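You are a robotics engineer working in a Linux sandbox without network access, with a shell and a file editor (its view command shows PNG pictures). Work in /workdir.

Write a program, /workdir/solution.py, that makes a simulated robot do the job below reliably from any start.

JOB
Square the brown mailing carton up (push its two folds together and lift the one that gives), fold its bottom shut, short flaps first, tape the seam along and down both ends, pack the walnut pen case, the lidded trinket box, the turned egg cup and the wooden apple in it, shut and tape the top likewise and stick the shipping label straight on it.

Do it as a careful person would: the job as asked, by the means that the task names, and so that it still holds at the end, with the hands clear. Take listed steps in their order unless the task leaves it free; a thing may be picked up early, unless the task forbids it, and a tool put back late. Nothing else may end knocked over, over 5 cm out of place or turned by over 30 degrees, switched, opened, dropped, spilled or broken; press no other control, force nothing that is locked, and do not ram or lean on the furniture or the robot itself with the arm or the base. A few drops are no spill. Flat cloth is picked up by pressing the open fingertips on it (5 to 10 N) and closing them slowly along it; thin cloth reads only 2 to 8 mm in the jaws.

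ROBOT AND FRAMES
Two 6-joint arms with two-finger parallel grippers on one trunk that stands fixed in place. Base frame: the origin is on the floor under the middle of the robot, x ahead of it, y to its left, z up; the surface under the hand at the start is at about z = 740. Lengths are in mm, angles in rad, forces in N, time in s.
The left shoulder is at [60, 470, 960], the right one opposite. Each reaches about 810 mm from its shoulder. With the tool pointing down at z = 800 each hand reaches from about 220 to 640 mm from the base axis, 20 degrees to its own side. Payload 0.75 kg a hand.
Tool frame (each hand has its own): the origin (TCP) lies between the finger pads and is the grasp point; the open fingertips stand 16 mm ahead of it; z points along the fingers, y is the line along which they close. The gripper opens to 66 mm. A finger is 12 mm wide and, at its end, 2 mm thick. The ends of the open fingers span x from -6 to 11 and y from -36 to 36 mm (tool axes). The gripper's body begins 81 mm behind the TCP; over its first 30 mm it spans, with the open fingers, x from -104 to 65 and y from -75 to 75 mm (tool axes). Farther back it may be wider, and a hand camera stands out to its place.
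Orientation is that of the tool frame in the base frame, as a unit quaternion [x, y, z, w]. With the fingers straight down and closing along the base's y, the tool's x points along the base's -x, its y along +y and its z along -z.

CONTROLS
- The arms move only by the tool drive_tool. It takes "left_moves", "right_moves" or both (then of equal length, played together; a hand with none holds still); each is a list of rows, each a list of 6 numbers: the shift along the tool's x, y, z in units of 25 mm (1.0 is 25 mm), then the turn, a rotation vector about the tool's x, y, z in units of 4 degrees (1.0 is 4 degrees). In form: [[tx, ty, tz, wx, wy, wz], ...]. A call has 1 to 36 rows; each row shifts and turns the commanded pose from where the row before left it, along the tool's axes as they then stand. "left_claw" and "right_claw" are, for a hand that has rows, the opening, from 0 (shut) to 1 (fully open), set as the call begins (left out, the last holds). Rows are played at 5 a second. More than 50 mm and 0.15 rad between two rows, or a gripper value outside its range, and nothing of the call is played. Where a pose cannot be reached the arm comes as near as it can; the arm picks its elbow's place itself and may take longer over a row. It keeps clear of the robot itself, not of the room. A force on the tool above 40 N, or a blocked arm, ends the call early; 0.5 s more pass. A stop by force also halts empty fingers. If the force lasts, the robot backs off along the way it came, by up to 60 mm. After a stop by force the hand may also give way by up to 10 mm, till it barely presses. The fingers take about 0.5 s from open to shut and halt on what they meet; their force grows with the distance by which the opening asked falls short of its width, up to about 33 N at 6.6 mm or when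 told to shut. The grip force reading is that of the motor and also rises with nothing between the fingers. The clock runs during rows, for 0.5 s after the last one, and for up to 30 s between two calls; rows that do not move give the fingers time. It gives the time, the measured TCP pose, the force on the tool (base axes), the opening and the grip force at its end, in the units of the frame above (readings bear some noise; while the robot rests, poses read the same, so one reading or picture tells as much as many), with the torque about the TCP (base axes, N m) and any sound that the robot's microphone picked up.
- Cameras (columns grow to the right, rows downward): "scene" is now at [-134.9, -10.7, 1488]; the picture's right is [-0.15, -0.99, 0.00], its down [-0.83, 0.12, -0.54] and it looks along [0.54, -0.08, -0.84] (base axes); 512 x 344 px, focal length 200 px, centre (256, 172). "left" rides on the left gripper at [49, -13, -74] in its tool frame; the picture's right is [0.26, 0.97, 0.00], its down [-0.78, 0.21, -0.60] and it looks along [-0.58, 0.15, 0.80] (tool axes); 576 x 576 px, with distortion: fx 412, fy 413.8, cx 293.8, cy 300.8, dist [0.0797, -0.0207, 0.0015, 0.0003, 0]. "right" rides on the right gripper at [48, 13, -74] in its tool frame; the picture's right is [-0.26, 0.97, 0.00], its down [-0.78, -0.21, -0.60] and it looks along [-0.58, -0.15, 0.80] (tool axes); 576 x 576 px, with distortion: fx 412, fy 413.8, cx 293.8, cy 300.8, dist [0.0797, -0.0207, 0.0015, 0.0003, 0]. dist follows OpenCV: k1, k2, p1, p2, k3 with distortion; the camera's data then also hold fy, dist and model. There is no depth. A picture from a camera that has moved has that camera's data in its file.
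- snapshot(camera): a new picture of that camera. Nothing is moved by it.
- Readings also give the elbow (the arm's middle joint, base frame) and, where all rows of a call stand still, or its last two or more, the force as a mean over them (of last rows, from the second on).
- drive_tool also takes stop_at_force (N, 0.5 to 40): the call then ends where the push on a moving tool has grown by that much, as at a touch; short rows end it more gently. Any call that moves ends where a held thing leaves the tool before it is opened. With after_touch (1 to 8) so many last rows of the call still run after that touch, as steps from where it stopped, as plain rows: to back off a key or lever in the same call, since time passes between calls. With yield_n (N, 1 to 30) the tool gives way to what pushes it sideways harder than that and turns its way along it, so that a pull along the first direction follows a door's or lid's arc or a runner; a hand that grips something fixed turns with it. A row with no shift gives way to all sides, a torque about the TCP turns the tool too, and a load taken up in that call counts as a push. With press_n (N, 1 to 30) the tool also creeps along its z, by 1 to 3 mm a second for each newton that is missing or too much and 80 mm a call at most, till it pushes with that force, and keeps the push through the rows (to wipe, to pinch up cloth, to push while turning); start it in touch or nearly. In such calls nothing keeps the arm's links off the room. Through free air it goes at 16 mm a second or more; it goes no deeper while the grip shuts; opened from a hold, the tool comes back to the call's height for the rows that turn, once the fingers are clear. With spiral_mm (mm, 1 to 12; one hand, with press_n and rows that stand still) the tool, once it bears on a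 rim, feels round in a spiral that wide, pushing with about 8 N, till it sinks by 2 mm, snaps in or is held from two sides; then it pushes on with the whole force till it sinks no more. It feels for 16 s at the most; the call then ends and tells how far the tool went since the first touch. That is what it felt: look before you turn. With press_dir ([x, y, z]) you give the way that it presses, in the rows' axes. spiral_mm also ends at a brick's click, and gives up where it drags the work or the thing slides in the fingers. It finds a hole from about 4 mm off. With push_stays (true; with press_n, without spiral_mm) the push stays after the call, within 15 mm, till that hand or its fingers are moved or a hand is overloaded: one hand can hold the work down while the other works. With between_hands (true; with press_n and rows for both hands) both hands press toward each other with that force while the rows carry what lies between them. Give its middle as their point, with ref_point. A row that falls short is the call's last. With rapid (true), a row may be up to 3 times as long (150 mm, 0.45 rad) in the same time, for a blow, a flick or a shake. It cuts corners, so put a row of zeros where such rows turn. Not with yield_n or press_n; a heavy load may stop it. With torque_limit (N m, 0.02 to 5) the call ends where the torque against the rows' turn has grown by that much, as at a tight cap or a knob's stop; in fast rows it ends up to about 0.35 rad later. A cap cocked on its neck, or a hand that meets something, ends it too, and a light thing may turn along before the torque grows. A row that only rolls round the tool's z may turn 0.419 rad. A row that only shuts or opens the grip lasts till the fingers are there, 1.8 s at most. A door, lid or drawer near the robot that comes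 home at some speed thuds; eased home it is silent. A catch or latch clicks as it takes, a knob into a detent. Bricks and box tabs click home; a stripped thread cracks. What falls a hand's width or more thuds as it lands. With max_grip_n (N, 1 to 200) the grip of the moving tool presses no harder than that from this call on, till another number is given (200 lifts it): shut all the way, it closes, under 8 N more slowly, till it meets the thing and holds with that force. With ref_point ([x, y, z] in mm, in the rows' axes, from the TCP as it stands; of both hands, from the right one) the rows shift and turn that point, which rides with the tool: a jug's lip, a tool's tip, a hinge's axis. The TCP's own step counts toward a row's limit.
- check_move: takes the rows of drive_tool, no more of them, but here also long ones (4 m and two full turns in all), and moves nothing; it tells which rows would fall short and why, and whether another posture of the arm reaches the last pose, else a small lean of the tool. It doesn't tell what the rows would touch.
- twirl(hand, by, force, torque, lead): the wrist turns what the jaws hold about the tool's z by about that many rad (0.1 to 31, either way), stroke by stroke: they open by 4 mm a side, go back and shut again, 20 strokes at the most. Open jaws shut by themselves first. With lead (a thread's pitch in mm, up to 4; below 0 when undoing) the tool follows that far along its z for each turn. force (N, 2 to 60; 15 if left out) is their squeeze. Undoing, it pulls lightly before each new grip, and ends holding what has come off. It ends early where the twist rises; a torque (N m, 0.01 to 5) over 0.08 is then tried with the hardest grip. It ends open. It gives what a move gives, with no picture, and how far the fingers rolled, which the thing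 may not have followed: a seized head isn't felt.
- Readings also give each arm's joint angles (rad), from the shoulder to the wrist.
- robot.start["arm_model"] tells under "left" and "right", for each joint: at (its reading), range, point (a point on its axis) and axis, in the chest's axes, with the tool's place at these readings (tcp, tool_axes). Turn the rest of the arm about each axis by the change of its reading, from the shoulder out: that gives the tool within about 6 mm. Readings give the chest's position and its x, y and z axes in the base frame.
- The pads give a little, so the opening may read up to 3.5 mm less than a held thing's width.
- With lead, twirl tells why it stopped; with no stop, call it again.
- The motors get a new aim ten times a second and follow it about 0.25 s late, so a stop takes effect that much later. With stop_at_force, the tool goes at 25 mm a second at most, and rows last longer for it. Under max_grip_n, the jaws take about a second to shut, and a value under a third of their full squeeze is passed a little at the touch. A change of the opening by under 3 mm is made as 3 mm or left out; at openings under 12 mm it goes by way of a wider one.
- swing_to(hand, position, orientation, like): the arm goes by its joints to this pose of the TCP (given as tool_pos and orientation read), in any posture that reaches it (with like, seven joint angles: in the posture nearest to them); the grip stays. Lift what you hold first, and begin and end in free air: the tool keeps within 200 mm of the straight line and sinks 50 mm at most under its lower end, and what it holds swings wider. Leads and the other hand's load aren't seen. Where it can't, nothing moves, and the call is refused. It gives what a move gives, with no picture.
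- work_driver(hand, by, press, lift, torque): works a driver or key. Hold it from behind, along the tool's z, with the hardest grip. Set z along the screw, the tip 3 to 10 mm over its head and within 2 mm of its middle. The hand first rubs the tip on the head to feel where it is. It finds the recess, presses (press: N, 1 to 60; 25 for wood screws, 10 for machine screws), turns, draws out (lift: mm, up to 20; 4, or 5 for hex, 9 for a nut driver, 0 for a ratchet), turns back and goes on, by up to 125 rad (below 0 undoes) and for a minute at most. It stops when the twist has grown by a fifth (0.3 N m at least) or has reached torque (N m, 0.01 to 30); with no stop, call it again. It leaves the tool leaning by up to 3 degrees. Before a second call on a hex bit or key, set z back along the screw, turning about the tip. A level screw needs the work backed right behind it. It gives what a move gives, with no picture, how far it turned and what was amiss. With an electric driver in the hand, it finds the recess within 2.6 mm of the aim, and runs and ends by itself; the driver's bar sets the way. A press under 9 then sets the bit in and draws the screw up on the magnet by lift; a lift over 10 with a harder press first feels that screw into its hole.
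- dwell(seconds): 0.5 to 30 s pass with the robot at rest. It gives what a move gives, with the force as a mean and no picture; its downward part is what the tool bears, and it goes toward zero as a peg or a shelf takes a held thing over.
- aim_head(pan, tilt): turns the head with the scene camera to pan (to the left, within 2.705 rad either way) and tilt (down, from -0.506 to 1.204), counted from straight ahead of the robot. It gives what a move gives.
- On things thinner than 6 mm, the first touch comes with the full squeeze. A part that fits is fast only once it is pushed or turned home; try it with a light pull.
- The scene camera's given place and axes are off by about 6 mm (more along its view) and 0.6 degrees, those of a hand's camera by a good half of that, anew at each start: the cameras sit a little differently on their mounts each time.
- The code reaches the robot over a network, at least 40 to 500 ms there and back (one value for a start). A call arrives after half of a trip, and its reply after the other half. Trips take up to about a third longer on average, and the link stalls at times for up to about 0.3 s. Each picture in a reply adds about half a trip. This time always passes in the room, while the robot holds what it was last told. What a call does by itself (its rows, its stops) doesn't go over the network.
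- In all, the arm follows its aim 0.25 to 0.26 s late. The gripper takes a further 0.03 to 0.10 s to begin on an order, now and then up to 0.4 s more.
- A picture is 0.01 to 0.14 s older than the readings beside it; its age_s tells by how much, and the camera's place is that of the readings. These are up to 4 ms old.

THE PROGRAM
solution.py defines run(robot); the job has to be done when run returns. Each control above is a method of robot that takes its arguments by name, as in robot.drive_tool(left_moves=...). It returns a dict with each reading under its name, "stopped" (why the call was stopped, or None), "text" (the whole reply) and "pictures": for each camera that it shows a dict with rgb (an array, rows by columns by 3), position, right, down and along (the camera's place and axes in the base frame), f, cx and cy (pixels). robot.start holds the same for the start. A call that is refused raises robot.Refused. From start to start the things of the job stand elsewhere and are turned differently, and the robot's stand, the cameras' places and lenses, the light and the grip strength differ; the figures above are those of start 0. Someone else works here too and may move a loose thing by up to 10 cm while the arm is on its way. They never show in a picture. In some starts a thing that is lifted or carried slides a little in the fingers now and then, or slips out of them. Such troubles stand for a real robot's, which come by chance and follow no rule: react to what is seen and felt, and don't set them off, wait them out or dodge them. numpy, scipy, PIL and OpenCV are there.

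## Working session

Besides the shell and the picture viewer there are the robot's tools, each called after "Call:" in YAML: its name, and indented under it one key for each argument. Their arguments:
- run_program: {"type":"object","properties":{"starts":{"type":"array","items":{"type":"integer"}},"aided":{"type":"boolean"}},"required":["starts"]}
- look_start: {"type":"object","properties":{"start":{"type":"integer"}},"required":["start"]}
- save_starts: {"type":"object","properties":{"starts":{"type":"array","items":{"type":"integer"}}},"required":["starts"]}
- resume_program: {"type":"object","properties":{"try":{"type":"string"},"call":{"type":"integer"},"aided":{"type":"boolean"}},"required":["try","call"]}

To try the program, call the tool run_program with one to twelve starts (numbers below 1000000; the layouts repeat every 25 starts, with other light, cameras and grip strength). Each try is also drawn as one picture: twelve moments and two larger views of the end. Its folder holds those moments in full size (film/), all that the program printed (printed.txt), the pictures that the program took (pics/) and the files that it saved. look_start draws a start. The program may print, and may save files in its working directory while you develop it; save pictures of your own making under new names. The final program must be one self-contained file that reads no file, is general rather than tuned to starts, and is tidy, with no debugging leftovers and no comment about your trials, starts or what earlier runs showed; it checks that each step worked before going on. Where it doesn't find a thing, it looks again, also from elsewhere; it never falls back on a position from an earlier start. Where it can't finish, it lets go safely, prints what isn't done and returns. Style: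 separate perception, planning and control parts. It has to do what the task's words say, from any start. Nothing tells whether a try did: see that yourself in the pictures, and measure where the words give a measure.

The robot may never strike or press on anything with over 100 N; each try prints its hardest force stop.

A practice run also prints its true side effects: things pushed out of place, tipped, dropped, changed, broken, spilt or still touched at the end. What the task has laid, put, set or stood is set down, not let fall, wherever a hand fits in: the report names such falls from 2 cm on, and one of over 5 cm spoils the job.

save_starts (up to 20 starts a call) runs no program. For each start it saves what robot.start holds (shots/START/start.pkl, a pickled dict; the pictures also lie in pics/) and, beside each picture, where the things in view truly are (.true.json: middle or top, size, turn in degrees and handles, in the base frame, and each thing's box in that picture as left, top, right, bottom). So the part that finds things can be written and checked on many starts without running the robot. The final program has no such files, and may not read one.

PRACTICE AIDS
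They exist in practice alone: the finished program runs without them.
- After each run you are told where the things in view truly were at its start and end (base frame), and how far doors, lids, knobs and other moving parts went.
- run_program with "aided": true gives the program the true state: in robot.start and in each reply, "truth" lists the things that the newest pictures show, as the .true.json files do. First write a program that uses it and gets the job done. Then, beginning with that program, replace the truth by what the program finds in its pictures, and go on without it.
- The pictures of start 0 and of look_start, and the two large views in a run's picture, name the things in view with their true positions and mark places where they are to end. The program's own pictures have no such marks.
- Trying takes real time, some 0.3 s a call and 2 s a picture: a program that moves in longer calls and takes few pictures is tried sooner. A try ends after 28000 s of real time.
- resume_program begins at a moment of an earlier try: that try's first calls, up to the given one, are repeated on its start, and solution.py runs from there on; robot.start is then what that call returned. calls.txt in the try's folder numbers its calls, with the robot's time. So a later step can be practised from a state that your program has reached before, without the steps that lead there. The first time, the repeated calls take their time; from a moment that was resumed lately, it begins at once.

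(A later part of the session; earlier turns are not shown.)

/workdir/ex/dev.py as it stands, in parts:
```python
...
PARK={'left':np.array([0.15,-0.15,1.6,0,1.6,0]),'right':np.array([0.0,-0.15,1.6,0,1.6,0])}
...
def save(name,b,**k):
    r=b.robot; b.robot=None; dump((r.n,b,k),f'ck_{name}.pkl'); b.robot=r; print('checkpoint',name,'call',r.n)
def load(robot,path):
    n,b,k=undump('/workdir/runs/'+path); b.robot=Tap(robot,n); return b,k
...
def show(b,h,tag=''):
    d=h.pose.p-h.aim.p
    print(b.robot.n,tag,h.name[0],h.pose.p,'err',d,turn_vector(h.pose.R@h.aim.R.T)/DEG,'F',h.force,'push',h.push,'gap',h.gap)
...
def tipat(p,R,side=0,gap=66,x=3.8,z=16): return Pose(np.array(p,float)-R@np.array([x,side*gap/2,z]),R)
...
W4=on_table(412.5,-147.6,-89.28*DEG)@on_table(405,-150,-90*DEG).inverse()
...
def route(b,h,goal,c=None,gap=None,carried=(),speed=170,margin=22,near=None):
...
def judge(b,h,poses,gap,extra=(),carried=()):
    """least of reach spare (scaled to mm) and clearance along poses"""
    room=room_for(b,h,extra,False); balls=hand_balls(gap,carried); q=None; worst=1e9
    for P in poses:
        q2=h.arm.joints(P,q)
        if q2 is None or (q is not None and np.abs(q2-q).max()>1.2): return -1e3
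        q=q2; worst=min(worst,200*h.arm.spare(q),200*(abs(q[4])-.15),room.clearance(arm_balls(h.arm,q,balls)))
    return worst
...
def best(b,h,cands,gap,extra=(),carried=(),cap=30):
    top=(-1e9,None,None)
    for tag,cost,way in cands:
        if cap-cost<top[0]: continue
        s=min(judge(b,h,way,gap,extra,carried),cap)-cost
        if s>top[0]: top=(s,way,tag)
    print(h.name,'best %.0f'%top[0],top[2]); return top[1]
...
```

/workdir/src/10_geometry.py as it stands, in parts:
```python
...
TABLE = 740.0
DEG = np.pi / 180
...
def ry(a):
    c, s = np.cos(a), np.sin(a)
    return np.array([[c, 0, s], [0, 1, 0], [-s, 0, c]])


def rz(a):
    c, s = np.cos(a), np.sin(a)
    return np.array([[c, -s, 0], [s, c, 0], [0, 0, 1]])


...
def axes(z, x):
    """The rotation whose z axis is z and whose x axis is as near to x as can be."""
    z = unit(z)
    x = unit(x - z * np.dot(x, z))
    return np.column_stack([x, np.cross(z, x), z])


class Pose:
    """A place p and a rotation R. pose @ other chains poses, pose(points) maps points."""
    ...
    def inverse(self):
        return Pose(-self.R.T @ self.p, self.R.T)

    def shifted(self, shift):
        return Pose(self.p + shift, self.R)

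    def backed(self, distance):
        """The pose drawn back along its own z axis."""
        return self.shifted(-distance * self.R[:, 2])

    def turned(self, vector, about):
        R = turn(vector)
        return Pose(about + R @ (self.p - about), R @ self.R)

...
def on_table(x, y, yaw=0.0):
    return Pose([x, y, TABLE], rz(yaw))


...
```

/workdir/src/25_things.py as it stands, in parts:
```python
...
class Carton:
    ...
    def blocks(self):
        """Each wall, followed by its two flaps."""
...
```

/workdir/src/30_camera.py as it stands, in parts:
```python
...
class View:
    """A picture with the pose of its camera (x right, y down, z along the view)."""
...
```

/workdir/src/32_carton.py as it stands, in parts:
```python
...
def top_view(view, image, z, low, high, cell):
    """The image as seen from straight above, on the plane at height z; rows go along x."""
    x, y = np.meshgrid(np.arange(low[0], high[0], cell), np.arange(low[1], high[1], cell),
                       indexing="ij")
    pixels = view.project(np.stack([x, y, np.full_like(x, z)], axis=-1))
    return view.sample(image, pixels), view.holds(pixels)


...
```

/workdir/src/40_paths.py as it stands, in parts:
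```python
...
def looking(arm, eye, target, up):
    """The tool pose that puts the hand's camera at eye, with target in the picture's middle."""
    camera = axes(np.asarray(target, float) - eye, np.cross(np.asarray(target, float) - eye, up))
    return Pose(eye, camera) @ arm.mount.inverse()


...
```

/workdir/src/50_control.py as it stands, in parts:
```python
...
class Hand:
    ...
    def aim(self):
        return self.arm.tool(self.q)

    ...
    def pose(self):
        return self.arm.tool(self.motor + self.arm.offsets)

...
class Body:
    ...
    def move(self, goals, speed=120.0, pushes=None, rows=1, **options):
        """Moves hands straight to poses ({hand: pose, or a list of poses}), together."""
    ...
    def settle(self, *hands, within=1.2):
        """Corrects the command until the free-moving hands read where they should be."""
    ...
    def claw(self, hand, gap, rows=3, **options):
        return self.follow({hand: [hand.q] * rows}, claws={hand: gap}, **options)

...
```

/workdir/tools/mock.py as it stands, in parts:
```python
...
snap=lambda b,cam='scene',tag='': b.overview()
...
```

```bash
cd /workdir && for f in e6 e11 e13 e19 e21 e22; do echo "### $f"; cat ex/$f.py; done; cat tools/build.sh tools/vm.py
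```

```text
### e6
def run(robot):
    b,k=load(robot,'012_start4/ck_cal.pkl'); c=k['c']; L,R=b.left,b.right
    u,w=c.R[:,0],c.R[:,1]   # u: to the right fold, w: to the top flaps
    def left(t,h,out=0): return tipat(c([-106-out,-36,h]),axes(-Z*np.cos(t*DEG)+u*np.sin(t*DEG),-w),-1,4)
    def right(t,h,out=0): return tipat(c([246+out,-12,h]),axes(-Z*np.cos(t*DEG)-u*np.sin(t*DEG),u),x=-0.8)
    def arc(th): return right(np.interp(th,[10,60,110],[10,25,42]),140*np.sin(th*DEG)-np.interp(th,[2,60],[3.5,10]),140*(np.cos(th*DEG)-1)+np.interp(th,[2,40,90],[0,1,3]))
    b.follow({L:joint_path(L.arm,[L.q,L.arm.joints(left(30,120,8),L.q)]),R:joint_path(R.arm,[R.q,R.arm.joints(right(20,120,8),R.q)])},claws={L:0})
    tl,hl=30,2; done=False
    for tr,hr in ((10,1.5),(17,2.5),(21,3.2),(27,8)):
        b.move({L:left(tl,15,8),R:right(tr,15,8)}); b.move({L:left(tl,hl,8),R:right(tr,hr+2,8)},40); b.move({L:left(tl,hl,2),R:right(tr,hr,2)},20); b.settle(R,within=0.6)
        b.move({L:left(tl,hl,2)},rows=4,pushes={L:-8*Z})
        b.move({L:left(tl,hl,2),R:right(tr,hr,-2)},20,rows=8,pushes={L:10*u-8*Z,R:-13*u}); print(tr,hr,R.pose([-.8,0,16]))
        b.move({L:left(tl,hl,2),R:right(tr,hr+12,-2)},20)
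        for f in (13,20,26,32):
            b.move({L:left(tl,hl,2),R:right(tr,hr+12,-2)},20,rows=4,pushes={L:(f-3)*u-8*Z,R:-f*u}); b.overview(); th=b.robot.T['c left wall']['now']; print(f,R.force,R.pose([-.8,0,16]),th)
            if th>4.5: done=True; break
        if done: break
        b.move({L:left(tl,hl),R:right(tr,hr)},20); b.move({L:left(tl,hl,8),R:right(tr,hr,8)},20,rows=5,pushes={L:0*u,R:0*u})
    else: return
    last=7
    for th,f in ((14,16),(25,8),(50,5),(78,3)):
        ths=np.linspace(last,th,5)[1:]; last=th; d=unit(c.R@[210+140*np.cos(th*DEG),0,140*np.sin(th*DEG)])
        b.move({L:[left(tl,hl,2)]*4,R:[arc(t) for t in ths]},15 if th<15 else 40,pushes={L:.8*f*u-8*Z,R:-f*d}); show(b,R,th); snap(b)
    save('sq80',b,c=c)
    b.move({R:[R.aim.shifted(40*u+20*Z),R.aim.shifted(90*u+80*Z)]},60,pushes={R:0*u}); snap(b); b.robot.dwell(seconds=10); snap(b)
### e11
def run(robot):
    b,k=load(robot,'018_start4/ck_sq80.pkl'); f=k['c']; L,R=b.left,b.right
    u,w=f.R[:,0],f.R[:,1]
    F=on_table(413.5,-145.4,f.yaw+1*DEG); u=F.R[:,0]; c=lying_carton(F,76*DEG)
    def corner(th,y=-8): th=th*DEG; return F([105+140*np.cos(th)+1,y,2*CARD-2.5+140*np.sin(th)])
    def on(th,over,up=0):
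        t=(20-over)*DEG; return tipat(corner(th)+Z*up,axes(-Z*np.cos(t)-u*np.sin(t),u),x=-0.8-12*.35,z=4)
    radial=lambda th,n: -n*(u*np.cos(th*DEG)+Z*np.sin(th*DEG))
    b.move({R:[on(76,o) for o in (-10,10,30,50)]},100,pushes={R:radial(55,4)}); show(b,R); see(b,c)
    b.move({R:on(79,55)},20,rows=4,pushes={R:radial(76,16)}); show(b,R); see(b,c)
    b.move({L:L.aim},rows=3,pushes={L:0*u}); b.move({L:[L.aim.shifted(10*Z-6*u),L.aim.backed(170).shifted(-40*u)]}); see(b,c)
    b.move({R:[on(t,55) for t in np.linspace(79,92,4)]},40,pushes={R:radial(84,12)}); show(b,R); b.move({R:[on(t,55) for t in np.linspace(95,106,4)]},40,pushes={R:radial(88,4)}); show(b,R); see(b,c); T=142
    b.move({R:[on(t,np.interp(t,[107,T],[55,62])) for t in np.linspace(107,T,7)]},40,pushes={R:0*Z}); show(b,R); see(b,c)
    b.robot.dwell(seconds=8); b.move({R:[on(t,55) for t in np.linspace(T,100,6)]},40); see(b,c); b.move({R:[on(90,45,4),on(75,35,12),on(70,35,50)]},40); c=see(b,lying_carton(f,90*DEG))
    save('square',b,c=c)
    if abs(c.lean/DEG-90)>15 and b.robot.T['c']['n']>0: return
    P1=Pose([370,-130,TABLE+121.5],rz(-np.pi/2))
    c=clasp(b,c,flip_path(c.pose,P1,TABLE+165),(3,1),(12,8),hook=lambda c:see(b,c))
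    c=see(b,c); snap(b,'left')
    save('stand',b,c=c)
### e13
def run(robot):
    b,k=load(robot,'030_start4/ck_square.pkl'); c=k['c']; L,R=b.left,b.right
    route(b,L,PARK['left'],c)
    P1=Pose([365,-90,TABLE+121.5],rz(np.pi)); local=c.placed(Pose()); corners=local.boxes().reshape(-1,3)
    path=carry_path(c.pose,P1,corners,45)
    def cands():
        for sg in (1,-1):
            G=local.hinge(2)@Pose([0,-CARD/2,-3],axes(-Z,sg*X))
            g=path[0]@G; ax=unit(np.cross(Z,g.R[:,2]))
            yield sg,0,[g.backed(d).turned(ax*t*DEG,g.backed(d)([0,0,16])) for d,t in ((105,30),(50,18))]+[P@G for P in path]+[(P1@G).backed(100)]
    way=best(b,R,cands(),56)
    route(b,R,way[0],c,gap=56); way=way[1:]; b.move({R:way[:2]},80); b.settle(R); show(b,R); b.claw(R,0); show(b,R)
    b.move({R:way[2]},60); see(b,c); b.move({R:way[3:-2]},120); see(b,c.placed(path[-2])); b.move({R:way[-2].shifted(2*Z)},40); b.settle(R); c=see(b,c.placed(P1))
    b.claw(R,30); b.move({R:way[-1]},80); c=see(b,c); save('stand',b,c=c)
    for kk in (3,1):
        A=[-15,0,20,40,60,80,90,100,110,120,130,138]; rr=[55,52,48,44,40,36,35,35.5,37,40,45,50]
        others=[p for i,p in enumerate(c.blocks()) if i!=3*kk+1]
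        def cands():
            for lean,az in [(0,0)]+list(itertools.product((12,24),range(0,360,45))):
                for roll in range(0,360,30):
                    w=flap_stroke(c,kk,A,rr,leaning(lean,az,roll)); yield (lean,az,roll),lean*.05,[w[0].shifted(30*Z)]+w
        way=best(b,R,cands(),0,others,cap=15)
        route(b,R,way[0],c,gap=0); b.move({R:way[1:8]},60); see(b,c); b.move({R:way[8:]},30); show(b,R); see(b,c); b.robot.dwell(seconds=4)
        b.move({R:[way[7],way[7].shifted(60*Z)]},60); c=see(b,c)
    b.robot.dwell(seconds=20); c=see(b,c); save('short',b,c=c)
### e19
def run(robot):
    b,k=load(robot,'040_start4/ck_work.pkl'); c=k['c']; L,R=b.left,b.right
    A=[-25,-10,10,30,50,70,92]; longs=[p for i,p in enumerate(c.blocks()) if i in (1,7)]; S=22
    WL=best(b,L,((sg,0,closed_way(c,3,A,[52,50,48,47,46,44,42],[80,80,75,58,46,42,42],sg,S)) for sg in (1,-1)),0,longs)
    WR=best(b,R,((sg,0,open_way(c,1,A,[58,58,58,59,60,62,63],[80,80,72,55,36,16,0],sg,-S)) for sg in (1,-1)),66,longs)
    route(b,R,WR[0],c,gap=66); route(b,L,WL[0],c,gap=0)
    b.trace({L:WL,R:WR}); show(b,L); show(b,R); c=see(b,c)
    if abs(c.lean/DEG-90)>8: return
    wedge=lambda z: tipat(c.pose([0,-S,47+z]),WR[-1].R)
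    b.trace({R:[wedge(0),wedge(-13)]},5); show(b,R); see(b,c)
    b.move({L:[L.aim.backed(25),L.aim.backed(100)]},pushes={L:0*Z}); c=see(b,c); save('wedge',b,c=c)
    W=best(b,L,(((be,sg),(90-be)*.05,[pinch_way(c,2,[0],be,sg)[0].backed(45)]+pinch_way(c,2,range(0,70,8),be,sg)) for be in (90,70) for sg in (1,-1)),24)
    route(b,L,W[0],c,gap=24); b.move({L:W[1]},60); b.settle(L); b.claw(L,0)
    b.trace({L:W[2:]},most=(6,8)); show(b,L); c=see(b,c)
    b.move({R:R.aim.shifted(110*Z)},pushes={R:0*Z}); c=see(b,c); save('pinched',b,c=c,W=W)
    A=[-14,-5,5,20,40,55,70,82,92]; rr=[55]*5+[54,53,52,52]
    WR=best(b,R,((sg,0,face_way(c,0,A,rr,36,10,0,sg)) for sg in (1,-1)),50)
    route(b,R,WR[0],c,gap=50)
    for i,j in ((0,4),(4,9)):
        b.trace({R:WR[i:j],L:[L.aim]*(j-i)},7); show(b,L); show(b,R); c=see(b,c)
    save('oneshut',b,c=c,W=W)
### e21
def run(robot):
    b,k=load(robot,'041_start4/ck_pinched.pkl'); c=k['c']; L,R=b.left,b.right
    A=[-14,-5,5,20,40,55,70,82,92]; rr=[55]*5+[54,53,52,52]
    WR=best(b,R,((sg,0,face_way(c,0,A,rr,36,10,0,sg,-55)) for sg in (1,-1)),24)
    route(b,R,WR[0],c,gap=24)
    b.trace({R:WR[1:],L:[L.aim]*8},8,most=(12,9)); print(apart(b)); c=see(b,c)
    b.move({L:L.aim},rows=3,pushes={L:0*Z}); b.claw(L,16); b.move({L:L.aim.backed(45)},60)
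    b.move({R:WR[-2:3:-1]+[WR[4].backed(110)]},pushes={R:0*Z}); c=see(b,c)
    route(b,R,PARK['right'],c)
    a=min(c.flaps[0,2]/DEG,50); A=np.linspace(a-14,91,7)
    WL=best(b,L,[(sg,0,closed_way(c,2,A,[54]*7,np.clip(85-A,5,45),sg,60)) for sg in (1,-1)],0)
    route(b,L,WL[0],c,gap=0); b.trace({L:WL[1:]},9,most=(8,10)); b.move({L:WL[-2:1:-1]+[WL[2].backed(50)]},pushes={L:0*Z}); c=see(b,c)
    Rm=c.pose.R@ry(-15*DEG)@axes(-Z,-X); A=np.array([30,45,60,75,90])*DEG
    W=[tipat(c.pose([-72,0,50.5+55*np.cos(a)+1.7+(a<.6)*18]),Rm) for a in A]
    route(b,L,W[0],c,gap=66); b.move({L:W[1]},50); b.trace({L:W[2:]},7,most=(6,16),gaps={L:[66,50,38,34]},extra=2); show(b,L); c=see(b,c)
    snap(b,'left'); save('closed',b,c=c)
    G=W4@on_table(434,-526,10*DEG); grip=tipat([-40,-17,13],axes(-Z,X)); P=G@grip
    def gun(): b.overview(); t=b.robot.T['red tape gun']; print(b.robot.n,'gun',R.pose.inverse()(W4(t['centre']))-grip.inverse()([0,0,29]),R.gap,tapes(b))
    route(b,R,P.backed(90),c,gap=50); b.move({R:P.backed(30)}); b.settle(R); b.move({R:P},40); b.settle(R); b.claw(R,0,5)
    R.load=(4.0,grip.inverse()([25,0,29])); R.carried=[p.placed(grip.inverse()) for p in GUN_PARTS]
    up=lambda a: P.turned(G.R[:,1]*a*DEG,G([150,0,0]))
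    b.move({R:[up(15),up(30).shifted(30*Z)]},60)
    t=-c.pose.R[:,0]; T=lambda x,z,e: gun_at(c.pose([x,0,z]),t,e)@grip
    route(b,R,T(108.4+12+15,0,100),c,near=UP); b.settle(R); gun(); snap(b,'right'); save('gun',b,c=c,grip=grip)
    b.move({R:T(120,0,100)},20); b.move({R:T(120,0,100)},rows=4,pushes={R:5*t}); show(b,R); c2=see(b,c); snap(b,'right')
    b.move({R:T(120,50,100)},25); show(b,R); see(b,c); gun()
    b.move({R:[T(108.4+12*np.cos(a),52+12*np.sin(a),95) for a in (.5,1,1.57)]},20,pushes={R:-6*Z}); show(b,R)
    b.move({R:T(20,64,90)},30); show(b,R); see(b,c); gun(); snap(b,'left'); snap(b,'right'); save('half',b,c=c,grip=grip)
### e22
def run(robot):
    b,k=load(robot,'044_start4/ck_gun.pkl'); c=k['c']; grip=k['grip']; L,R=b.left,b.right; t=-c.pose.R[:,0]
    def gun(): b.overview(); t=b.robot.T['red tape gun']; print(b.robot.n,'gun',R.pose.inverse()(W4(t['centre']))-grip.inverse()([0,0,29]),R.gap,tapes(b))
    at=lambda: c.pose.inverse()(R.pose(R.point)); T=lambda x,z,e: gun_at(c.pose([x,0,z]),t,e)@grip
    rollto(b,c,grip,[(130,-4,110,None),(126,-4,120,None),(124,-4,120,None)],quiet=True)
    rollto(b,c,grip,[(120.4,-4,120,0)]+[(120.4,z,120,0) for z in (-4,10,25,38,48)],3.5,True); print('wall',at(),R.push@c.pose.R); side=R.push@c.pose.R[:,1]*c.pose.R[:,1]
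    for k in range(9):
        b.move({R:T(114,56+2*k,115)},40,rows=2,pushes={R:(3.5+.4*k)*t+side+2*Z}); print('over',at())
        if at()[0]<98: break
    x=at()[0]; b.move({R:T(x,64,105)},rows=2,pushes={R:side-4*Z})
    rollto(b,c,grip,[(85,64.2,95,90),(85,64.2,90,90)],8); b.move({R:R.aim},rows=2,pushes={R:side-8*Z}); c=see(b,c); gun()
    b.move({L:L.aim.shifted(30*Z)},40,pushes={L:0*Z}); c=see(b,c); snap(b,'left')
    P=tipat(c.pose([-60,58,52.2]),c.pose.R@rx(-35*DEG)@axes(-Z,-Y),x=-0.8)
    route(b,L,P.shifted(25*Z),c,gap=40); b.move({L:P},40); b.move({L:P},rows=4,pushes={L:-18*Z}); save('half',b,c=c,grip=grip)
    rollto(b,c,grip,[(85,64.2,e,90) for e in (70,50)]+[(x,64.2,50,90) for x in (65,35,0,-35,-65,-90)]+[(-100,64.2,40,90)],5,True); save('edge',b,c=c,grip=grip)
    R.push[2]=0
    rollto(b,c,grip,[(-112,59,32,None),(-121,53,25,None)])
    for k in range(4):
        if at()[0]<-116: break
        rollto(b,c,grip,[(-123,52,25,None)])
    rollto(b,c,grip,[(-121,40,20,None)])
    rollto(b,c,grip,[(-120.4,z,20,180) for z in (32,20,6,-4)],3.5); c=see(b,c); gun(); save('down',b,c=c,grip=grip)
    rollto(b,c,grip,[(-120.4,-4,e,180) for e in (35,45,55,62)],3.5); gun()
    b.move({R:R.aim.shifted(50*t)},30,pushes={R:0*Z}); show(b,R); c=see(b,c); gun()
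    b.move({R:R.aim.shifted(60*Z)},50); show(b,R); c=see(b,c); save('cut',b,c=c,grip=grip)
#!/bin/sh
# tools/build.sh [experiment]  -> solution.py
cd /workdir
if [ -n "$1" ]; then cat src/*.py ex/dev.py "$@" > solution.py; else cat src/*.py > solution.py; fi
python3 -m py_compile solution.py
"""montage of the newest run's v/ pictures: vm.py cols scale [numbers | f<k> for film frames]"""
import sys,glob,cv2,numpy as np,os
sys.path.append('/workdir/tools'); from mont import mont
d=os.environ.get('RUN') or sorted(glob.glob('/workdir/runs/*'))[-1]; ims=[]
sel=sys.argv[3:]
fs=[glob.glob(d+'/film/%02d_*'%int(s[1:]))[0] if s[0]=='f' else glob.glob(d+'/v/%03d_*.png'%int(s))[0] for s in sel] if sel else [f for f in sorted(glob.glob(d+'/v/*.png')) if 'scene' not in f]
for f in fs:
    im=cv2.imread(f)
    if 'film' in f: im=cv2.resize(im[40:340,170:570],None,fx=1.44,fy=1.44,interpolation=cv2.INTER_CUBIC)
    if 'scene' in f: im=cv2.resize(im[70:286,112:400],None,fx=2,fy=2,interpolation=cv2.INTER_CUBIC)
    im=(255*(im/255.)**0.65).astype(np.uint8); cv2.putText(im,os.path.basename(f)[:-4],(4,22),0,.8,(0,255,255),2); ims.append(im)
mont(ims,'/workdir/tmp/m.png',int(sys.argv[1]),float(sys.argv[2]))
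```

```bash
cd /workdir; cat runs/047_start4/printed.txt | tail -30; ls runs/047_start4 runs/047_start4/film; cat tools/mock.py; python3 tools/vm.py 2 1 265 268
```

```text
245 heard: rip
246 heard: rip
247 heard: rip
248 heard: rip
249 heard: rip
checkpoint edge call 249
250 -112 59 32 lag [ 6.7 -0.1  6.1] push [-2.3  5.8  0.7] F [ 2.4 -2.3 -2.7] 21.7
251 -121 53 25 lag [-0.2 -1.1  1.9] push [-1.5  4.9  2.2] F [ 2.7 -3.1 -3. ] 21.7
252 -121 40 20 lag [ 1.4 -2.  -1.1] push [-1.5  4.1  2.8] F [ 2.4 -2.1 -3. ] 21.7
253 heard: rip
253 -120 32 20 lag [ 0.  -1.6 -1.7] push [3.5 3.  2.7] F [-5.6  0.4 -2.9] 21.7
254 -120 20 20 lag [-0.6 -0.4 -0.9] push [3.5 2.1 2.4] F [-5.8  0.  -2.2] 21.7
255 heard: rip
255 -120 6 20 lag [-0.4 -0.5 -0.2] push [3.5 1.9 2.2] F [-3.8 -0.2 -1.9] 21.7
256 -120 -4 20 lag [-0.6  0.2  1.7] push [3.5 1.6 2.2] F [-3.5 -0.2 -0.9] 21.7
257 carton [368.7 -86.9 861.2] x [ 74.4 -66.8   0. ] z [  0.   0. 100.] lean 89.8 [[90, 90, 90, 90], [2, 0, 0, 1]] miss 0.6 10
258 gun [ 0.2  0.8 -1.7] 21.7 []
checkpoint down call 258
259 -120 -4 35 lag [-1.5  0.6  2.6] push [3.5 1.6 2.6] F [-6.5  3.2 -6.7] 21.7
260 -120 -4 45 lag [-1.8  1.3  1.6] push [3.5 1.7 3.4] F [-6.6  3.2 -6.8] 21.7
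261 heard: snap
261 -120 -4 55 lag [ 0.2 -0.3  1. ] push [3.5 2.3 4. ] F [-8.   4.3 -5.3] 21.7
262 -120 -4 62 lag [ 3.4 -1.1 -4.8] push [3.5 2.1 4.4] F [-8.1  3.2 -2.7] 21.7
263 gun [-0.2  0.2 -2.1] 21.7 []
264  r [ 198.4   64.7 1027.4] err [-0.8 -0.4 -9.3] [-0.8  0.4 -0.1] F [-0.5 -3.4 -4. ] push [0. 0. 0.] gap 21.7
265 carton [368.8 -86.9 861.2] x [ 74.5 -66.7   0.1] z [ -0.1   0.1 100. ] lean 89.8 [[90, 90, 90, 90], [2, 0, 0, 1]] miss 0.6 10
266 gun [-0.2  0.1 -2.1] 21.7 []
267  r [ 198.8   66.4 1085. ] err [ -0.5   1.4 -11.7] [-0.9  0.6 -0.3] F [-0.7  0.3 -6.4] push [0. 0. 0.] gap 21.7
268 carton [368.8 -86.9 861.2] x [ 74.5 -66.7   0.1] z [ -0.1   0.1 100. ] lean 89.8 [[90, 90, 90, 90], [2, 0, 0, 1]] miss 0.6 10
checkpoint cut call 268
runs/047_start4:
calls.txt
ck_cut.pkl
ck_down.pkl
ck_edge.pkl
ck_half.pkl
film
film.png
log.npy
pics
printed.txt
solution.py
v

runs/047_start4/film:
00_381s.png
01_403s.png
02_406s.png
03_406s.png
04_408s.png
05_430s.png
06_441s.png
07_447s.png
08_450s.png
09_451s.png
10_453s.png
11_453s.png
"""kinematic stand-in: catches refused rows and python errors. usage: mock.py [ckpt]"""
import sys,pickle,numpy as np
sys.argv.append('')
exec(open('/workdir/solution.py').read())
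import os; os.makedirs('/workdir/tmp/mock/pics',exist_ok=True); os.chdir('/workdir/tmp/mock')
class Mock:
    class Refused(Exception): pass
    def __init__(s):
        s.start=pickle.load(open('/workdir/shots/4/start.pkl','rb')); s.A={h:Arm(h) for h in HANDS}; s.t=0; s.gap={h:66. for h in HANDS}; s.low=1e9
        s.q={h:np.delete(s.start[h+'_joint angles'],2) for h in HANDS}; s.P={h:s.A[h].tool(s.q[h]) for h in HANDS}
    def sync(s,b):
        for n,h in b.hands.items(): s.P[n]=h.sent; s.q[n]=h.motor
    def rep(s):
        r=dict(s.start,stopped=None,text='',time=s.t,truth=[])
        for h in HANDS:
            r[h+'_tool_pos']=s.P[h].p; r[h+'_orientation']=Rotation.from_matrix(s.P[h].R).as_quat(); r[h+'_joint angles']=np.insert(s.q[h],2,0); r[h+'_finger_gap']=s.gap[h]
        return r
    def drive_tool(s,**a):
        n=set()
        for h in HANDS:
            if h+'_moves' not in a: continue
            assert 1<=len(a[h+'_moves'])<=36; n.add(len(a[h+'_moves']))
            if h+'_claw' in a: s.gap[h]=max(a[h+'_claw']*66,3)
            for r in a[h+'_moves']:
                r=np.array(r); assert np.linalg.norm(r[:3])<=2 and np.linalg.norm(r[3:])*4*DEG<=.15
                s.P[h]=s.P[h]@Pose(r[:3]*25,turn(r[3:]*4*DEG)); q=s.A[h].joints(s.P[h],s.q[h])
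                if s.A[h].spare(q)<-0.05: print('MOCK limit',h,s.P[h].p,q)
                if q is not None: s.q[h]=q
        assert len(n)==1; s.t+=.2*n.pop()+.5
        return s.rep()
    def snapshot(s,camera): return dict(pictures=s.start['pictures'],text='',stopped=None)
    def swing_to(s,hand,position,orientation,like): s.q[hand]=np.delete(like,2); s.P[hand]=s.A[hand].tool(s.q[hand]); s.t+=3; return s.rep()
    def aim_head(s,**k): return s.rep()
    def dwell(s,**k): return s.rep()
_load=load
def load(robot,path):
    b,k=_load(robot,path); robot.sync(b); return b,k
def begin(robot):
    b=Body(Tap(robot)); b.follow({h:joint_path(h.arm,[h.q,PARK[h.name]]) for h in b.hands.values()}); c=on_table(405,-150,-90*DEG)
    if sys.argv[1]=='cal':
      for h in b.hands.values():
        for q in in_turn(h.q,calibration_postures(h.arm,flat_middle(c))):
            P=joint_path(h.arm,[h.q,q]); print(h.name,q,h.arm.tool(q).p,min(h.arm.tool(x).p[2] for x in P),max(h.arm.tool(x).p[0] for x in P)); swing(b,h,q)
        swing(b,h,PARK[h.name])
    return b,c
if sys.argv[1]!='v': show=lambda *a,**k:None
import collections,json,glob
def _d(): return dict(now=0,n=-1,centre=[400,-150,800],yaw=-90,tilt=0)
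_T=[t for v in json.load(open(glob.glob('/workdir/shots/4/pics/*scene.true.json')[0])).values() if isinstance(v,list) for t in v if isinstance(t,dict) and 'carton' not in t['name']]
Tap.note=lambda s,rep: s.__dict__.setdefault('T',{}) or s.__dict__.__setitem__('T',collections.defaultdict(_d,{t['name']:dict(t,n=-1) for t in _T}))
def truth_carton(b,c,*a,**k): c=c.placed(c.pose); c.flaps[0]=np.maximum(c.flaps[0],0.7*(c.flaps[0].max()>1)); return c
keep=lambda *a,**k:None
_snap=snap
snap=lambda b,cam='scene',tag='': b.overview()
m=Mock(); run(m); print('mock ok, time',m.t)
```

View /workdir/tmp/m.png

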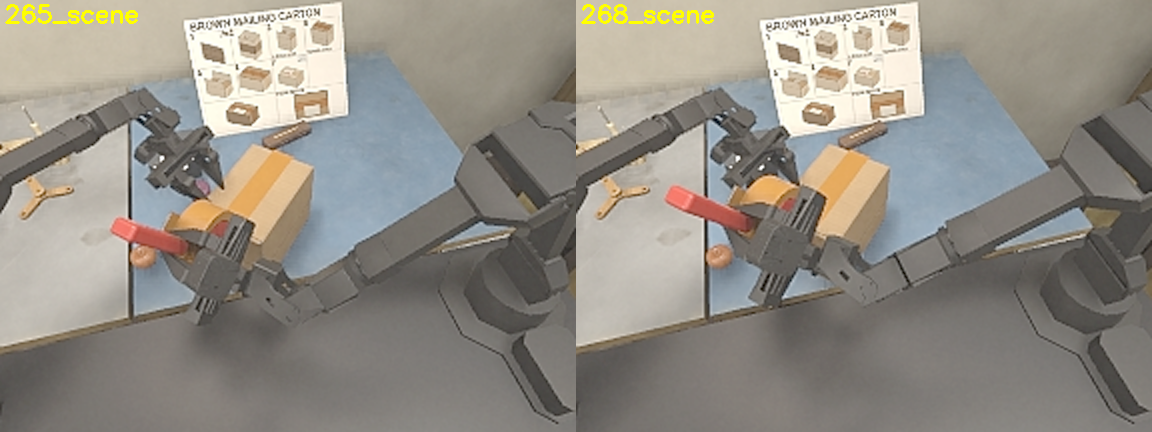

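```bash
cd /workdir && python3 -c "
import cv2
im=cv2.imread('runs/047_start4/film.png'); print(im.shape)
h=im.shape[0]
cv2.imwrite('tmp/m.png',im[h//2:])
"
```

```text
(1000, 1280, 3)
```

View /workdir/tmp/m.png

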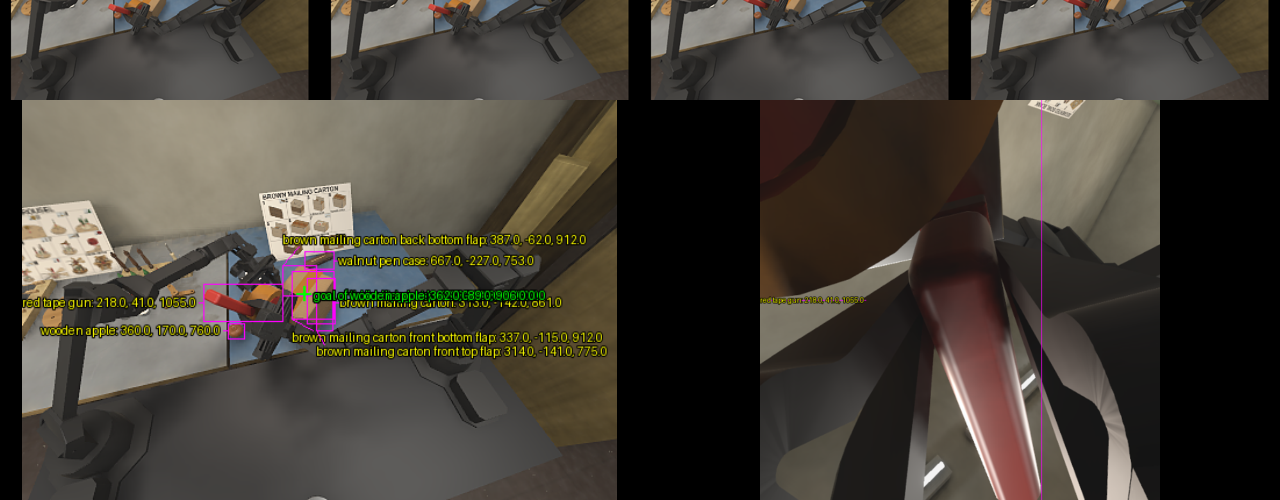

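```bash
cd /workdir && python3 - <<'E'
import pickle,json,glob
L=pickle.load(open('tmp/layouts.pkl','rb')); print(type(L),len(L))
k=list(L)[4] if isinstance(L,dict) else 4
for n,t in L[k].items():
    if 'carton' not in n or n=='brown mailing carton': print(n,{a:b for a,b in t.items() if a not in('box','name')})
for s in range(25): print(s,[n for n in L[s] if 'carton' not in n and n not in('red tape gun','walnut pen case','lidded trinket box','turned egg cup','wooden apple')],'MISSING',[n for n in ('red tape gun','walnut pen case','lidded trinket box','turned egg cup','wooden apple') if n not in L[s]])
E
```

```text
<class 'dict'> 25Traceback (most recent call last):
  File "<stdin>", line 4, in <module>
AttributeError: 'tuple' object has no attribute 'items'
```

```bash
cd /workdir && python3 - <<'E'
import pickle,json,glob
L=pickle.load(open('tmp/layouts.pkl','rb'))
print(str(L[4])[:2500])
E
ls shots/4 shots/4/pics tools; tail -5 runs/047_start4/calls.txt | cut -c1-200
```

```text
(array([ 405., -150.,  740.]), -1.5707963267948966, {'c': {'name': 'brown mailing carton', 'centre': [405.0, -150.0, 742.0], 'size': [210.0, 101.0, 4.0], 'yaw': -90.0, 'tilt': 0, 'foot_top_z': [740.0, 743.0], 'box': [119, 112, 127, 177]}, 'walnut pen case': {'name': 'walnut pen case', 'centre': [667.0, -227.0, 753.0], 'size': [144.0, 40.0, 26.0], 'yaw': -71.0, 'tilt': 0, 'foot_top_z': [740.0, 766.0]}, 'c inside': {'name': 'brown mailing carton inside', 'top': [360.0, -150.0, 813.0], 'size': [198.0, 128.0], 'yaw': -90.0}, 'lidded trinket box': {'name': 'lidded trinket box', 'centre': [514.0, 12.0, 761.0], 'size': [52.0, 52.0, 43.0], 'yaw': -66.0, 'tilt': 0, 'foot_top_z': [740.0, 783.0], 'box': [136, 254, 190, 307]}, 'turned egg cup': {'name': 'turned egg cup', 'centre': [420.0, 12.0, 761.0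], 'size': [44.0, 44.0, 42.0], 'yaw': 89.0, 'tilt': 0, 'foot_top_z': [740.0, 782.0], 'box': [158, 181, 198, 237]}, 'wooden apple': {'name': 'wooden apple', 'centre': [360.0, 170.0, 760.0], 'size': [54.0, 54.0, 41.0], 'yaw': -154.0, 'tilt': 0, 'foot_top_z': [740.0, 781.0], 'box': [317, 169, 372, 227]}, 'shipping label': {'name': 'shipping label', 'centre': [598.0, 80.0, 815.0], 'size': [60.0, 100.0, 0.0], 'yaw': -90.0, 'tilt': 0, 'foot_top_z': [814.0, 816.0], 'box': [169, 344, 237, 414]}, 'c front bottom flap': {'name': 'brown mailing carton front bottom flap', 'centre': [319.0, -150.0, 742.0], 'handles': [[291.0, -116.0, 742.0]], 'moves': 'turns', 'axis': [0.0, 1.0, 0.0], 'pivot': [354.0, -150.0, 742.0], 'now': 0.0, 'shut_open': [90.0, 0.0], 'box': [39, -6, 127, 112]}, 'c back bottom flap': {'name': 'brown mailing carton back bottom flap', 'centre': [319.0, -290.0, 751.0], 'handles': [[291.0, -324.0, 751.0]], 'moves': 'turns', 'axis': [0.0, -1.0, 0.0], 'pivot': [354.0, -290.0, 751.0], 'now': 0.0, 'shut_open': [90.0, 0.0]}, 'c back wall': {'name': 'brown mailing carton back wall', 'centre': [405.0, -290.0, 751.0], 'moves': 'turns', 'axis': [-1.0, 0.0, 0.0], 'pivot': [405.0, -395.0, 749.0], 'now': 178.0, 'shut_open': [90.0, 0.0]}, 'c left bottom flap': {'name': 'brown mailing carton left bottom flap', 'centre': [323.0, -115.0, 748.0], 'handles': [[295.0, -137.0, 749.0]], 'moves': 'turns', 'axis': [0.0, -1.0, 0.03], 'pivot': [358.0, -115.0, 748.0], 'now': 0.0, 'shut_open': [90.0, 0.0], 'box': [-14, -8, 126, 119]}, 'c left wall': {'name': 'brown mailing carton left wall', 'centre': [405.0, -115.0, 748.0], 'moves': 'turns', 'axis': [-1.0, 0.0, 0.0], 'pivot': [405.0, -185.0, 749
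shots/4:
pics
start.pkl

shots/4/pics:
000_left.json
000_left.png
000_left.true.json
000_right.json
000_right.png
000_right.true.json
000_scene.json
000_scene.png
000_scene.true.json

tools:
build.sh
last.sh
mock.py
mont.py
off.py
vm.py
264 450.0 s drive_tool
265 450.2 s snapshot
266 450.6 s snapshot
267 452.9 s drive_tool
268 453.2 s snapshot
```

```bash
cd /workdir && cat > tools/lay.py <<'E'
import pickle,numpy as np,cv2,sys
sys.path.append('/workdir/tools')
exec(open('/workdir/src/10_geometry.py').read())
L=pickle.load(open('/workdir/tmp/layouts.pkl','rb'))
S=.24
def px(p): p=np.array(p,float)[...,:2]; return np.stack([(400-p[...,1])*S,(800-p[...,0])*S],-1).astype(np.int32)
tiles=[]
for s in range(25):
    c,yaw,T=L[s]; im=np.full((int(640*S),int(1150*S),3),255,np.uint8)
    def rect(P,lo,hi,col,th=1): cv2.polylines(im,[px(P([[lo[0],lo[1],0],[hi[0],lo[1],0],[hi[0],hi[1],0],[lo[0],hi[1],0]]))],True,col,th)
    rect(Pose(c,rz(yaw)),(-105,-121),(245,121),(0,120,200))
    rect(on_table(410,-120,-np.pi/2),(-105,-121),(245,121),(200,200,200))
    for n,t in T.items():
        if n[0]=='c' and (n=='c' or n[1]==' ') or 'size' not in t or 'centre' not in t: continue
        P=Pose(t['centre'],rz(t['yaw']*DEG)); h=np.array(t['size'])/2
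        col={'wal':(20,50,90),'lid':(200,0,160),'tur':(0,200,200),'woo':(0,140,0),'shi':(0,0,0),'red':(0,0,255)}.get(n[:3],(150,150,150))
        if n[:3] in('lid','tur','woo'): cv2.circle(im,tuple(px(P.p).tolist()),int(h[0]*S),col,-1)
        else: rect(P,-h,h,col,2 if n[:3]!='red' else 1)
        if n[:3]=='shi': rect(P,(-60,-23),(60,95),(90,90,90))
    for y,r in ((470,600),): cv2.circle(im,tuple(px([60,y]).tolist()),int(r*S),(255,200,150)); cv2.circle(im,tuple(px([60,-y]).tolist()),int(r*S),(255,200,150))
    cv2.putText(im,str(s),(2,14),0,.5,(0,0,0),1); im[-1]=0; im[:,-1]=0; tiles.append(im)
cv2.imwrite('/workdir/tmp/m.png',np.vstack([np.hstack(tiles[i:i+5]) for i in range(0,25,5)]))
for s in range(25):
    c,yaw,T=L[s]
    print(s,np.round(c[:2]),round(yaw/DEG),*[(n[:3],*np.round(T[n]['centre'][:2]).astype(int).tolist(),*([int(T[n]['yaw'])] if n[:3] in('wal','shi','red') else [])) if n in T else n[:3]+'?' for n in('walnut pen case','lidded trinket box','turned egg cup','wooden apple','shipping label','red tape gun')])
E
python3 tools/lay.py | tr -d "',"
```

```text
0 [ 450. -189.] -115 (wal 636 -228 27) (lid 300 0) (tur 515 -1) (woo 427 49) (shi 596 50 -96) red?
1 [ 393. -180.] -66 (wal 486 65 -18) (lid 303 81) (tur 611 -51) (woo 428 153) (shi 649 86 -80) (red 477 -533 -2)
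2 [427. -62.] -106 (wal 642 -150 -83) (lid 454 193) (tur 445 114) (woo 282 46) (shi 599 88 -76) red?
3 [ 356. -111.] -61 (wal 577 -130 -55) (lid 305 161) (tur 545 -10) (woo 452 149) (shi 580 135 -84) red?
4 [ 405. -150.] -90 (wal 667 -227 -71) (lid 514 12) (tur 420 12) (woo 360 170) (shi 598 80 -90) (red 434 -526 10)
5 [ 401. -197.] -92 (wal 604 -166 149) (lid 313 18) (tur 569 111) (woo 409 2) (shi 560 2 -90) (red 382 -587 12)
6 [ 405. -150.] -90 (wal 634 -157 -132) (lid 290 33) (tur 325 128) (woo 458 154) (shi 598 80 -90) (red 434 -526 10)
7 [ 393. -261.] -94 (wal 596 -255 -87) (lid 382 24) (tur 281 -94) (woo 401 -84) (shi 554 -49 -83) red?
8 [ 381. -166.] -73 (wal 608 -129 -177) (lid 348 94) (tur 297 12) (woo 465 20) (shi 610 31 -84) red?
9 [ 353. -177.] -95 (wal 643 -124 -120) (lid 434 142) (tur 303 91) (woo 388 54) (shi 638 89 -68) red?
10 [ 373. -148.] -80 (wal 657 -160 -100) (lid 325 135) (tur 635 125) (woo 493 60) (shi 589 12 -98) (red 454 -483 19)
11 [ 411. -291.] -71 (wal 630 -247 -169) (lid 427 -101) (tur 299 -24) (woo 432 25) (shi 574 -9 -86) (red 482 -658 11)
12 [404. -98.] -71 (wal 649 -178 -72) (lid 563 93) (tur 373 65) (woo 326 157) (shi 669 131 -74) red?
13 [ 435. -127.] -94 (wal 669 -128 -63) (lid 380 60) (tur 386 141) (woo 456 30) (shi 593 45 -66) (red 470 -467 10)
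14 [ 407. -146.] -93 (wal 646 -175 -80) (lid 582 -11) (tur 354 24) (woo 545 83) (shi 666 105 -94) red?
15 [ 389. -119.] -100 (wal 632 -67 45) (lid 305 83) (tur 392 207) (woo 406 108) (shi 584 159 -98) red?
16 [ 405. -250.] -90 (wal 620 -185 36) (lid 301 -90) (tur 335 2) (woo 488 -67) (shi 598 -20 -90) red?
17 [ 425. -131.] -93 (wal 590 -140 91) (lid 410 57) (tur 675 -163) (woo 311 50) (shi 618 109 -107) red?
18 [ 372. -154.] -108 (wal 578 9 63) (lid 295 116) (tur 403 114) (woo 284 212) (shi 487 170 -96) red?
19 [469. -26.] -82 (wal 675 -151 -90) (lid 318 168) (tur 423 127) (woo 432 204) (shi 649 173 -88) (red 474 -378 14)
20 [ 405. -150.] -90 (wal 635 -234 50) (lid 581 -46) (tur 515 40) (woo 346 152) (shi 598 80 -90) red?
21 [ 390. -125.] -97 (wal 647 -152 98) (lid 571 -29) (tur 447 32) (woo 311 122) (shi 643 98 -105) (red 522 -499 9)
22 [ 319. -112.] -89 (wal 560 -150 -64) (lid 290 137) (tur 313 62) (woo 529 -15) (shi 458 116 -59) (red 411 -436 21)
23 [ 400. -140.] -101 (wal 620 -290 -16) (lid 632 -124) (tur 409 117) (woo 458 30) (shi 586 14 -82) (red 434 -484 6)
24 [ 405. -150.] -90 (wal 633 -77 52) (lid 394 9) (tur 520 84) (woo 394 119) (shi 598 80 -90) red?
```

View /workdir/tmp/m.png

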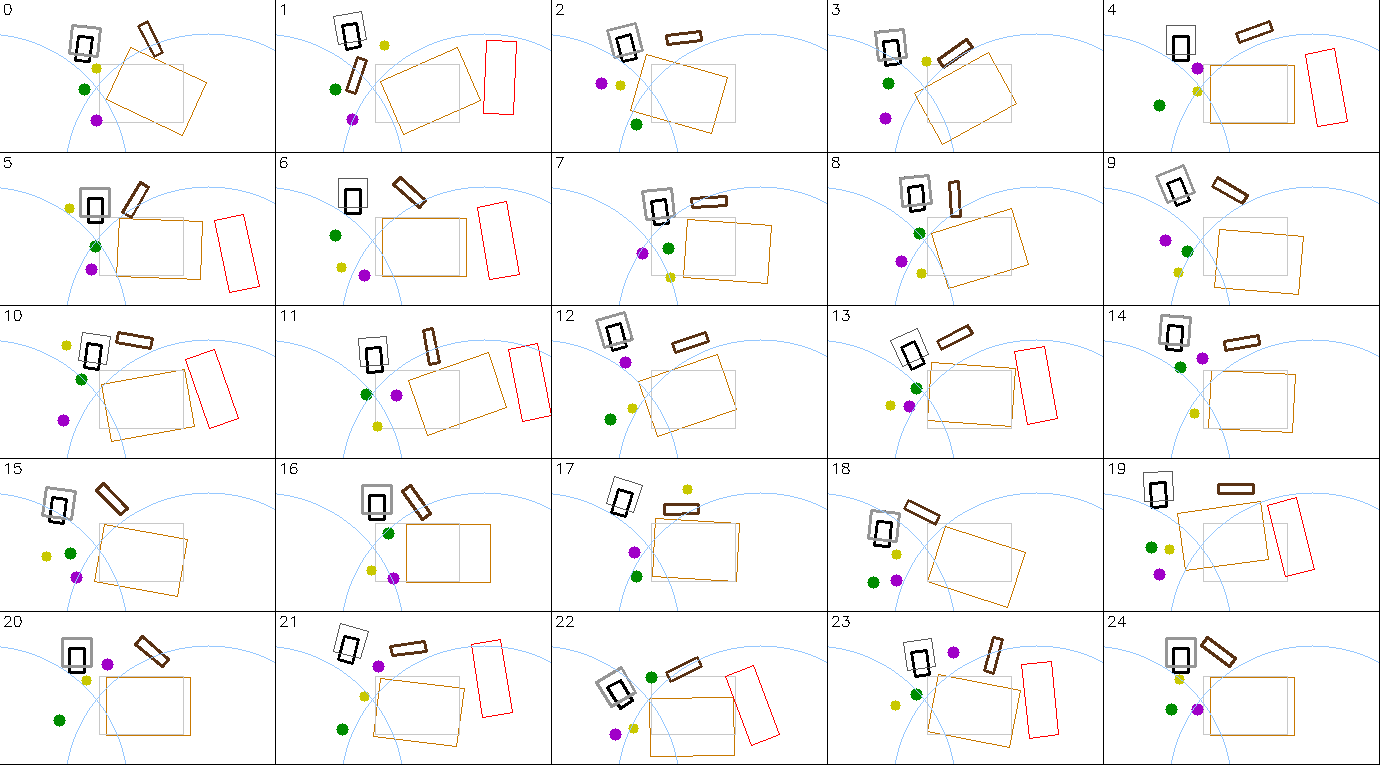

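```bash
cd /workdir && cat > /tmp/t.py <<'E'
import pickle,sys
for f in ('10_geometry','20_arm','25_things','30_camera','32_carton'): exec(open(f'/workdir/src/{f}.py').read())
T=[]
for s in (7,11,16,19,22,18):
    st=pickle.load(open(f'/workdir/shots/{s}/start.pkl','rb')); v=View(st['pictures']['scene'])
    im,seen=top_view(v,v.rgb.astype(np.float32),TABLE,(150,-800),(850,600),3.)
    im=(255*(im/255)**.7*seen[...,None]).astype(np.uint8)[::-1,::-1,::-1].copy()
    for y in range(-600,600,200): cv2.line(im,(int((600-y)/3),0),(int((600-y)/3),8),(0,0,255)); cv2.putText(im,str(y),(int((600-y)/3),20),0,.35,(0,0,255))
    for x in (200,400,600): cv2.putText(im,'-%d'%x,(0,int((850-x)/3)+3),0,.35,(0,0,255))
    cv2.putText(im,str(s),(420,220),0,.6,(0,255,255),2); T.append(im)
cv2.imwrite('/workdir/tmp/m.png',np.vstack([np.hstack(T[:3]),np.hstack(T[3:])]))
E
python3 /tmp/t.py
```

```text
(no output)
```

View /workdir/tmp/m.png

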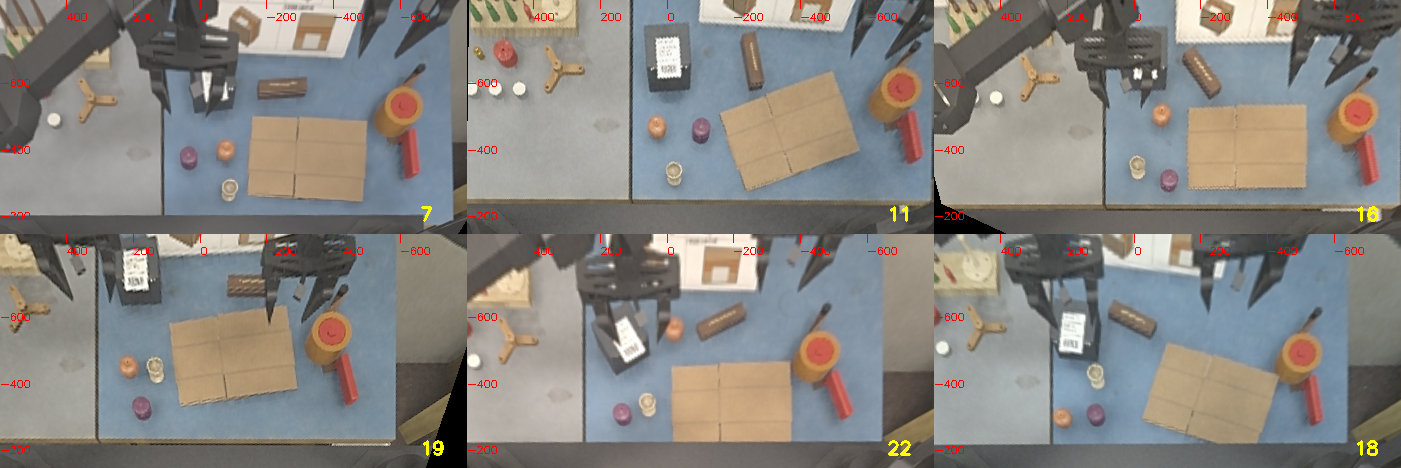

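```bash
cd /workdir && cat > ex/e23.py <<'E'
def run(robot):
    b,k=load(robot,'047_start4/ck_cut.pkl'); c=k['c']; grip=k['grip']; L,R=b.left,b.right
    G=W4@on_table(434,-526,10*DEG); P=G@grip; R.load=(5.5,R.load[1]); R.point=np.zeros(3)
    up=lambda a: P.turned(G.R[:,1]*a*DEG,G([150,0,0]))
    b.move({L:L.aim},rows=2,pushes={L:0*Z}); b.move({L:L.aim.backed(90)}); route(b,L,PARK['left'],c)
    route(b,R,up(30).shifted(40*Z),c); b.settle(R); b.move({R:[up(30),up(15)]},50); R.load=(2.0,R.load[1]); b.move({R:P},40); show(b,R); R.load=None; R.carried=[]
    b.move({R:P},rows=2); b.claw(R,50); b.move({R:P.backed(100)}); snap(b)
    def eye(h,e,t):
        e=np.array(e,float); top=(-1,)
        for u in (Z,-Z,X,-X,Y,-Y):
            Q=looking(h.arm,e,t,u); Q=Q.turned(14*DEG*Q.R[:,1],e); s=judge(b,h,[Q],h.gap,c.blocks())
            if s>top[0]: top=(s,Q)
        if top[0]>0: route(b,h,top[1],c); snap(b,h.name)
        else: print('no view',e)
    eye(L,c.pose([-260,60,200]),c.pose([-108,0,30])); eye(R,c.pose([230,-90,210]),c.pose([108,0,30])); route(b,R,PARK['right'],c)
    eye(L,[400,130,950],W4([590,80,815])); save('taped',b,c=c)
    B=W4@Pose([598,80,815]); t=28*DEG
    W=best(b,L,((sg,0,[tipat(B([-30,0,0]),B.R@ry(t)@axes(X,sg*Y)).backed(d) for d in (50,0)]) for sg in (1,-1)),30,c.blocks())
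    route(b,L,W[0],c,gap=30); b.settle(L); snap(b,'left'); b.move({L:W[1]},40); b.settle(L); snap(b,'left'); b.claw(L,0); show(b,L); snap(b,'left')
    def lab(): t=b.robot.T['shipping label']; print(b.robot.n,'label',L.pose.inverse()(W4(t['centre'])),t['centre'],t['size'],t['yaw'],t['tilt'],t['foot_top_z'],L.gap)
    lab(); b.move({L:W[1].shifted(20*Z-10*X)},20); show(b,L); snap(b,'left'); lab(); b.move({L:W[1].shifted(90*Z-60*X)},40); snap(b,'left'); lab(); snap(b); save('label',b,c=c,W=W)
E
tools/build.sh ex/e23.py && python3 tools/mock.py | tail -8
```

```text
checkpoint taped call 292
left best 0 -1
307 label [  4.1 -24.3  35. ] [598.0, 80.0, 815.0] [60.0, 100.0, 0.0] -90.0 0 [814.0, 816.0] 3
309 label [ 3.2  5.5 64.3] [598.0, 80.0, 815.0] [60.0, 100.0, 0.0] -90.0 0 [814.0, 816.0] 3
311 label [  3.7  46.8 143.6] [598.0, 80.0, 815.0] [60.0, 100.0, 0.0] -90.0 0 [814.0, 816.0] 3
checkpoint label call 312
mock ok, time 71.70000000000002
```

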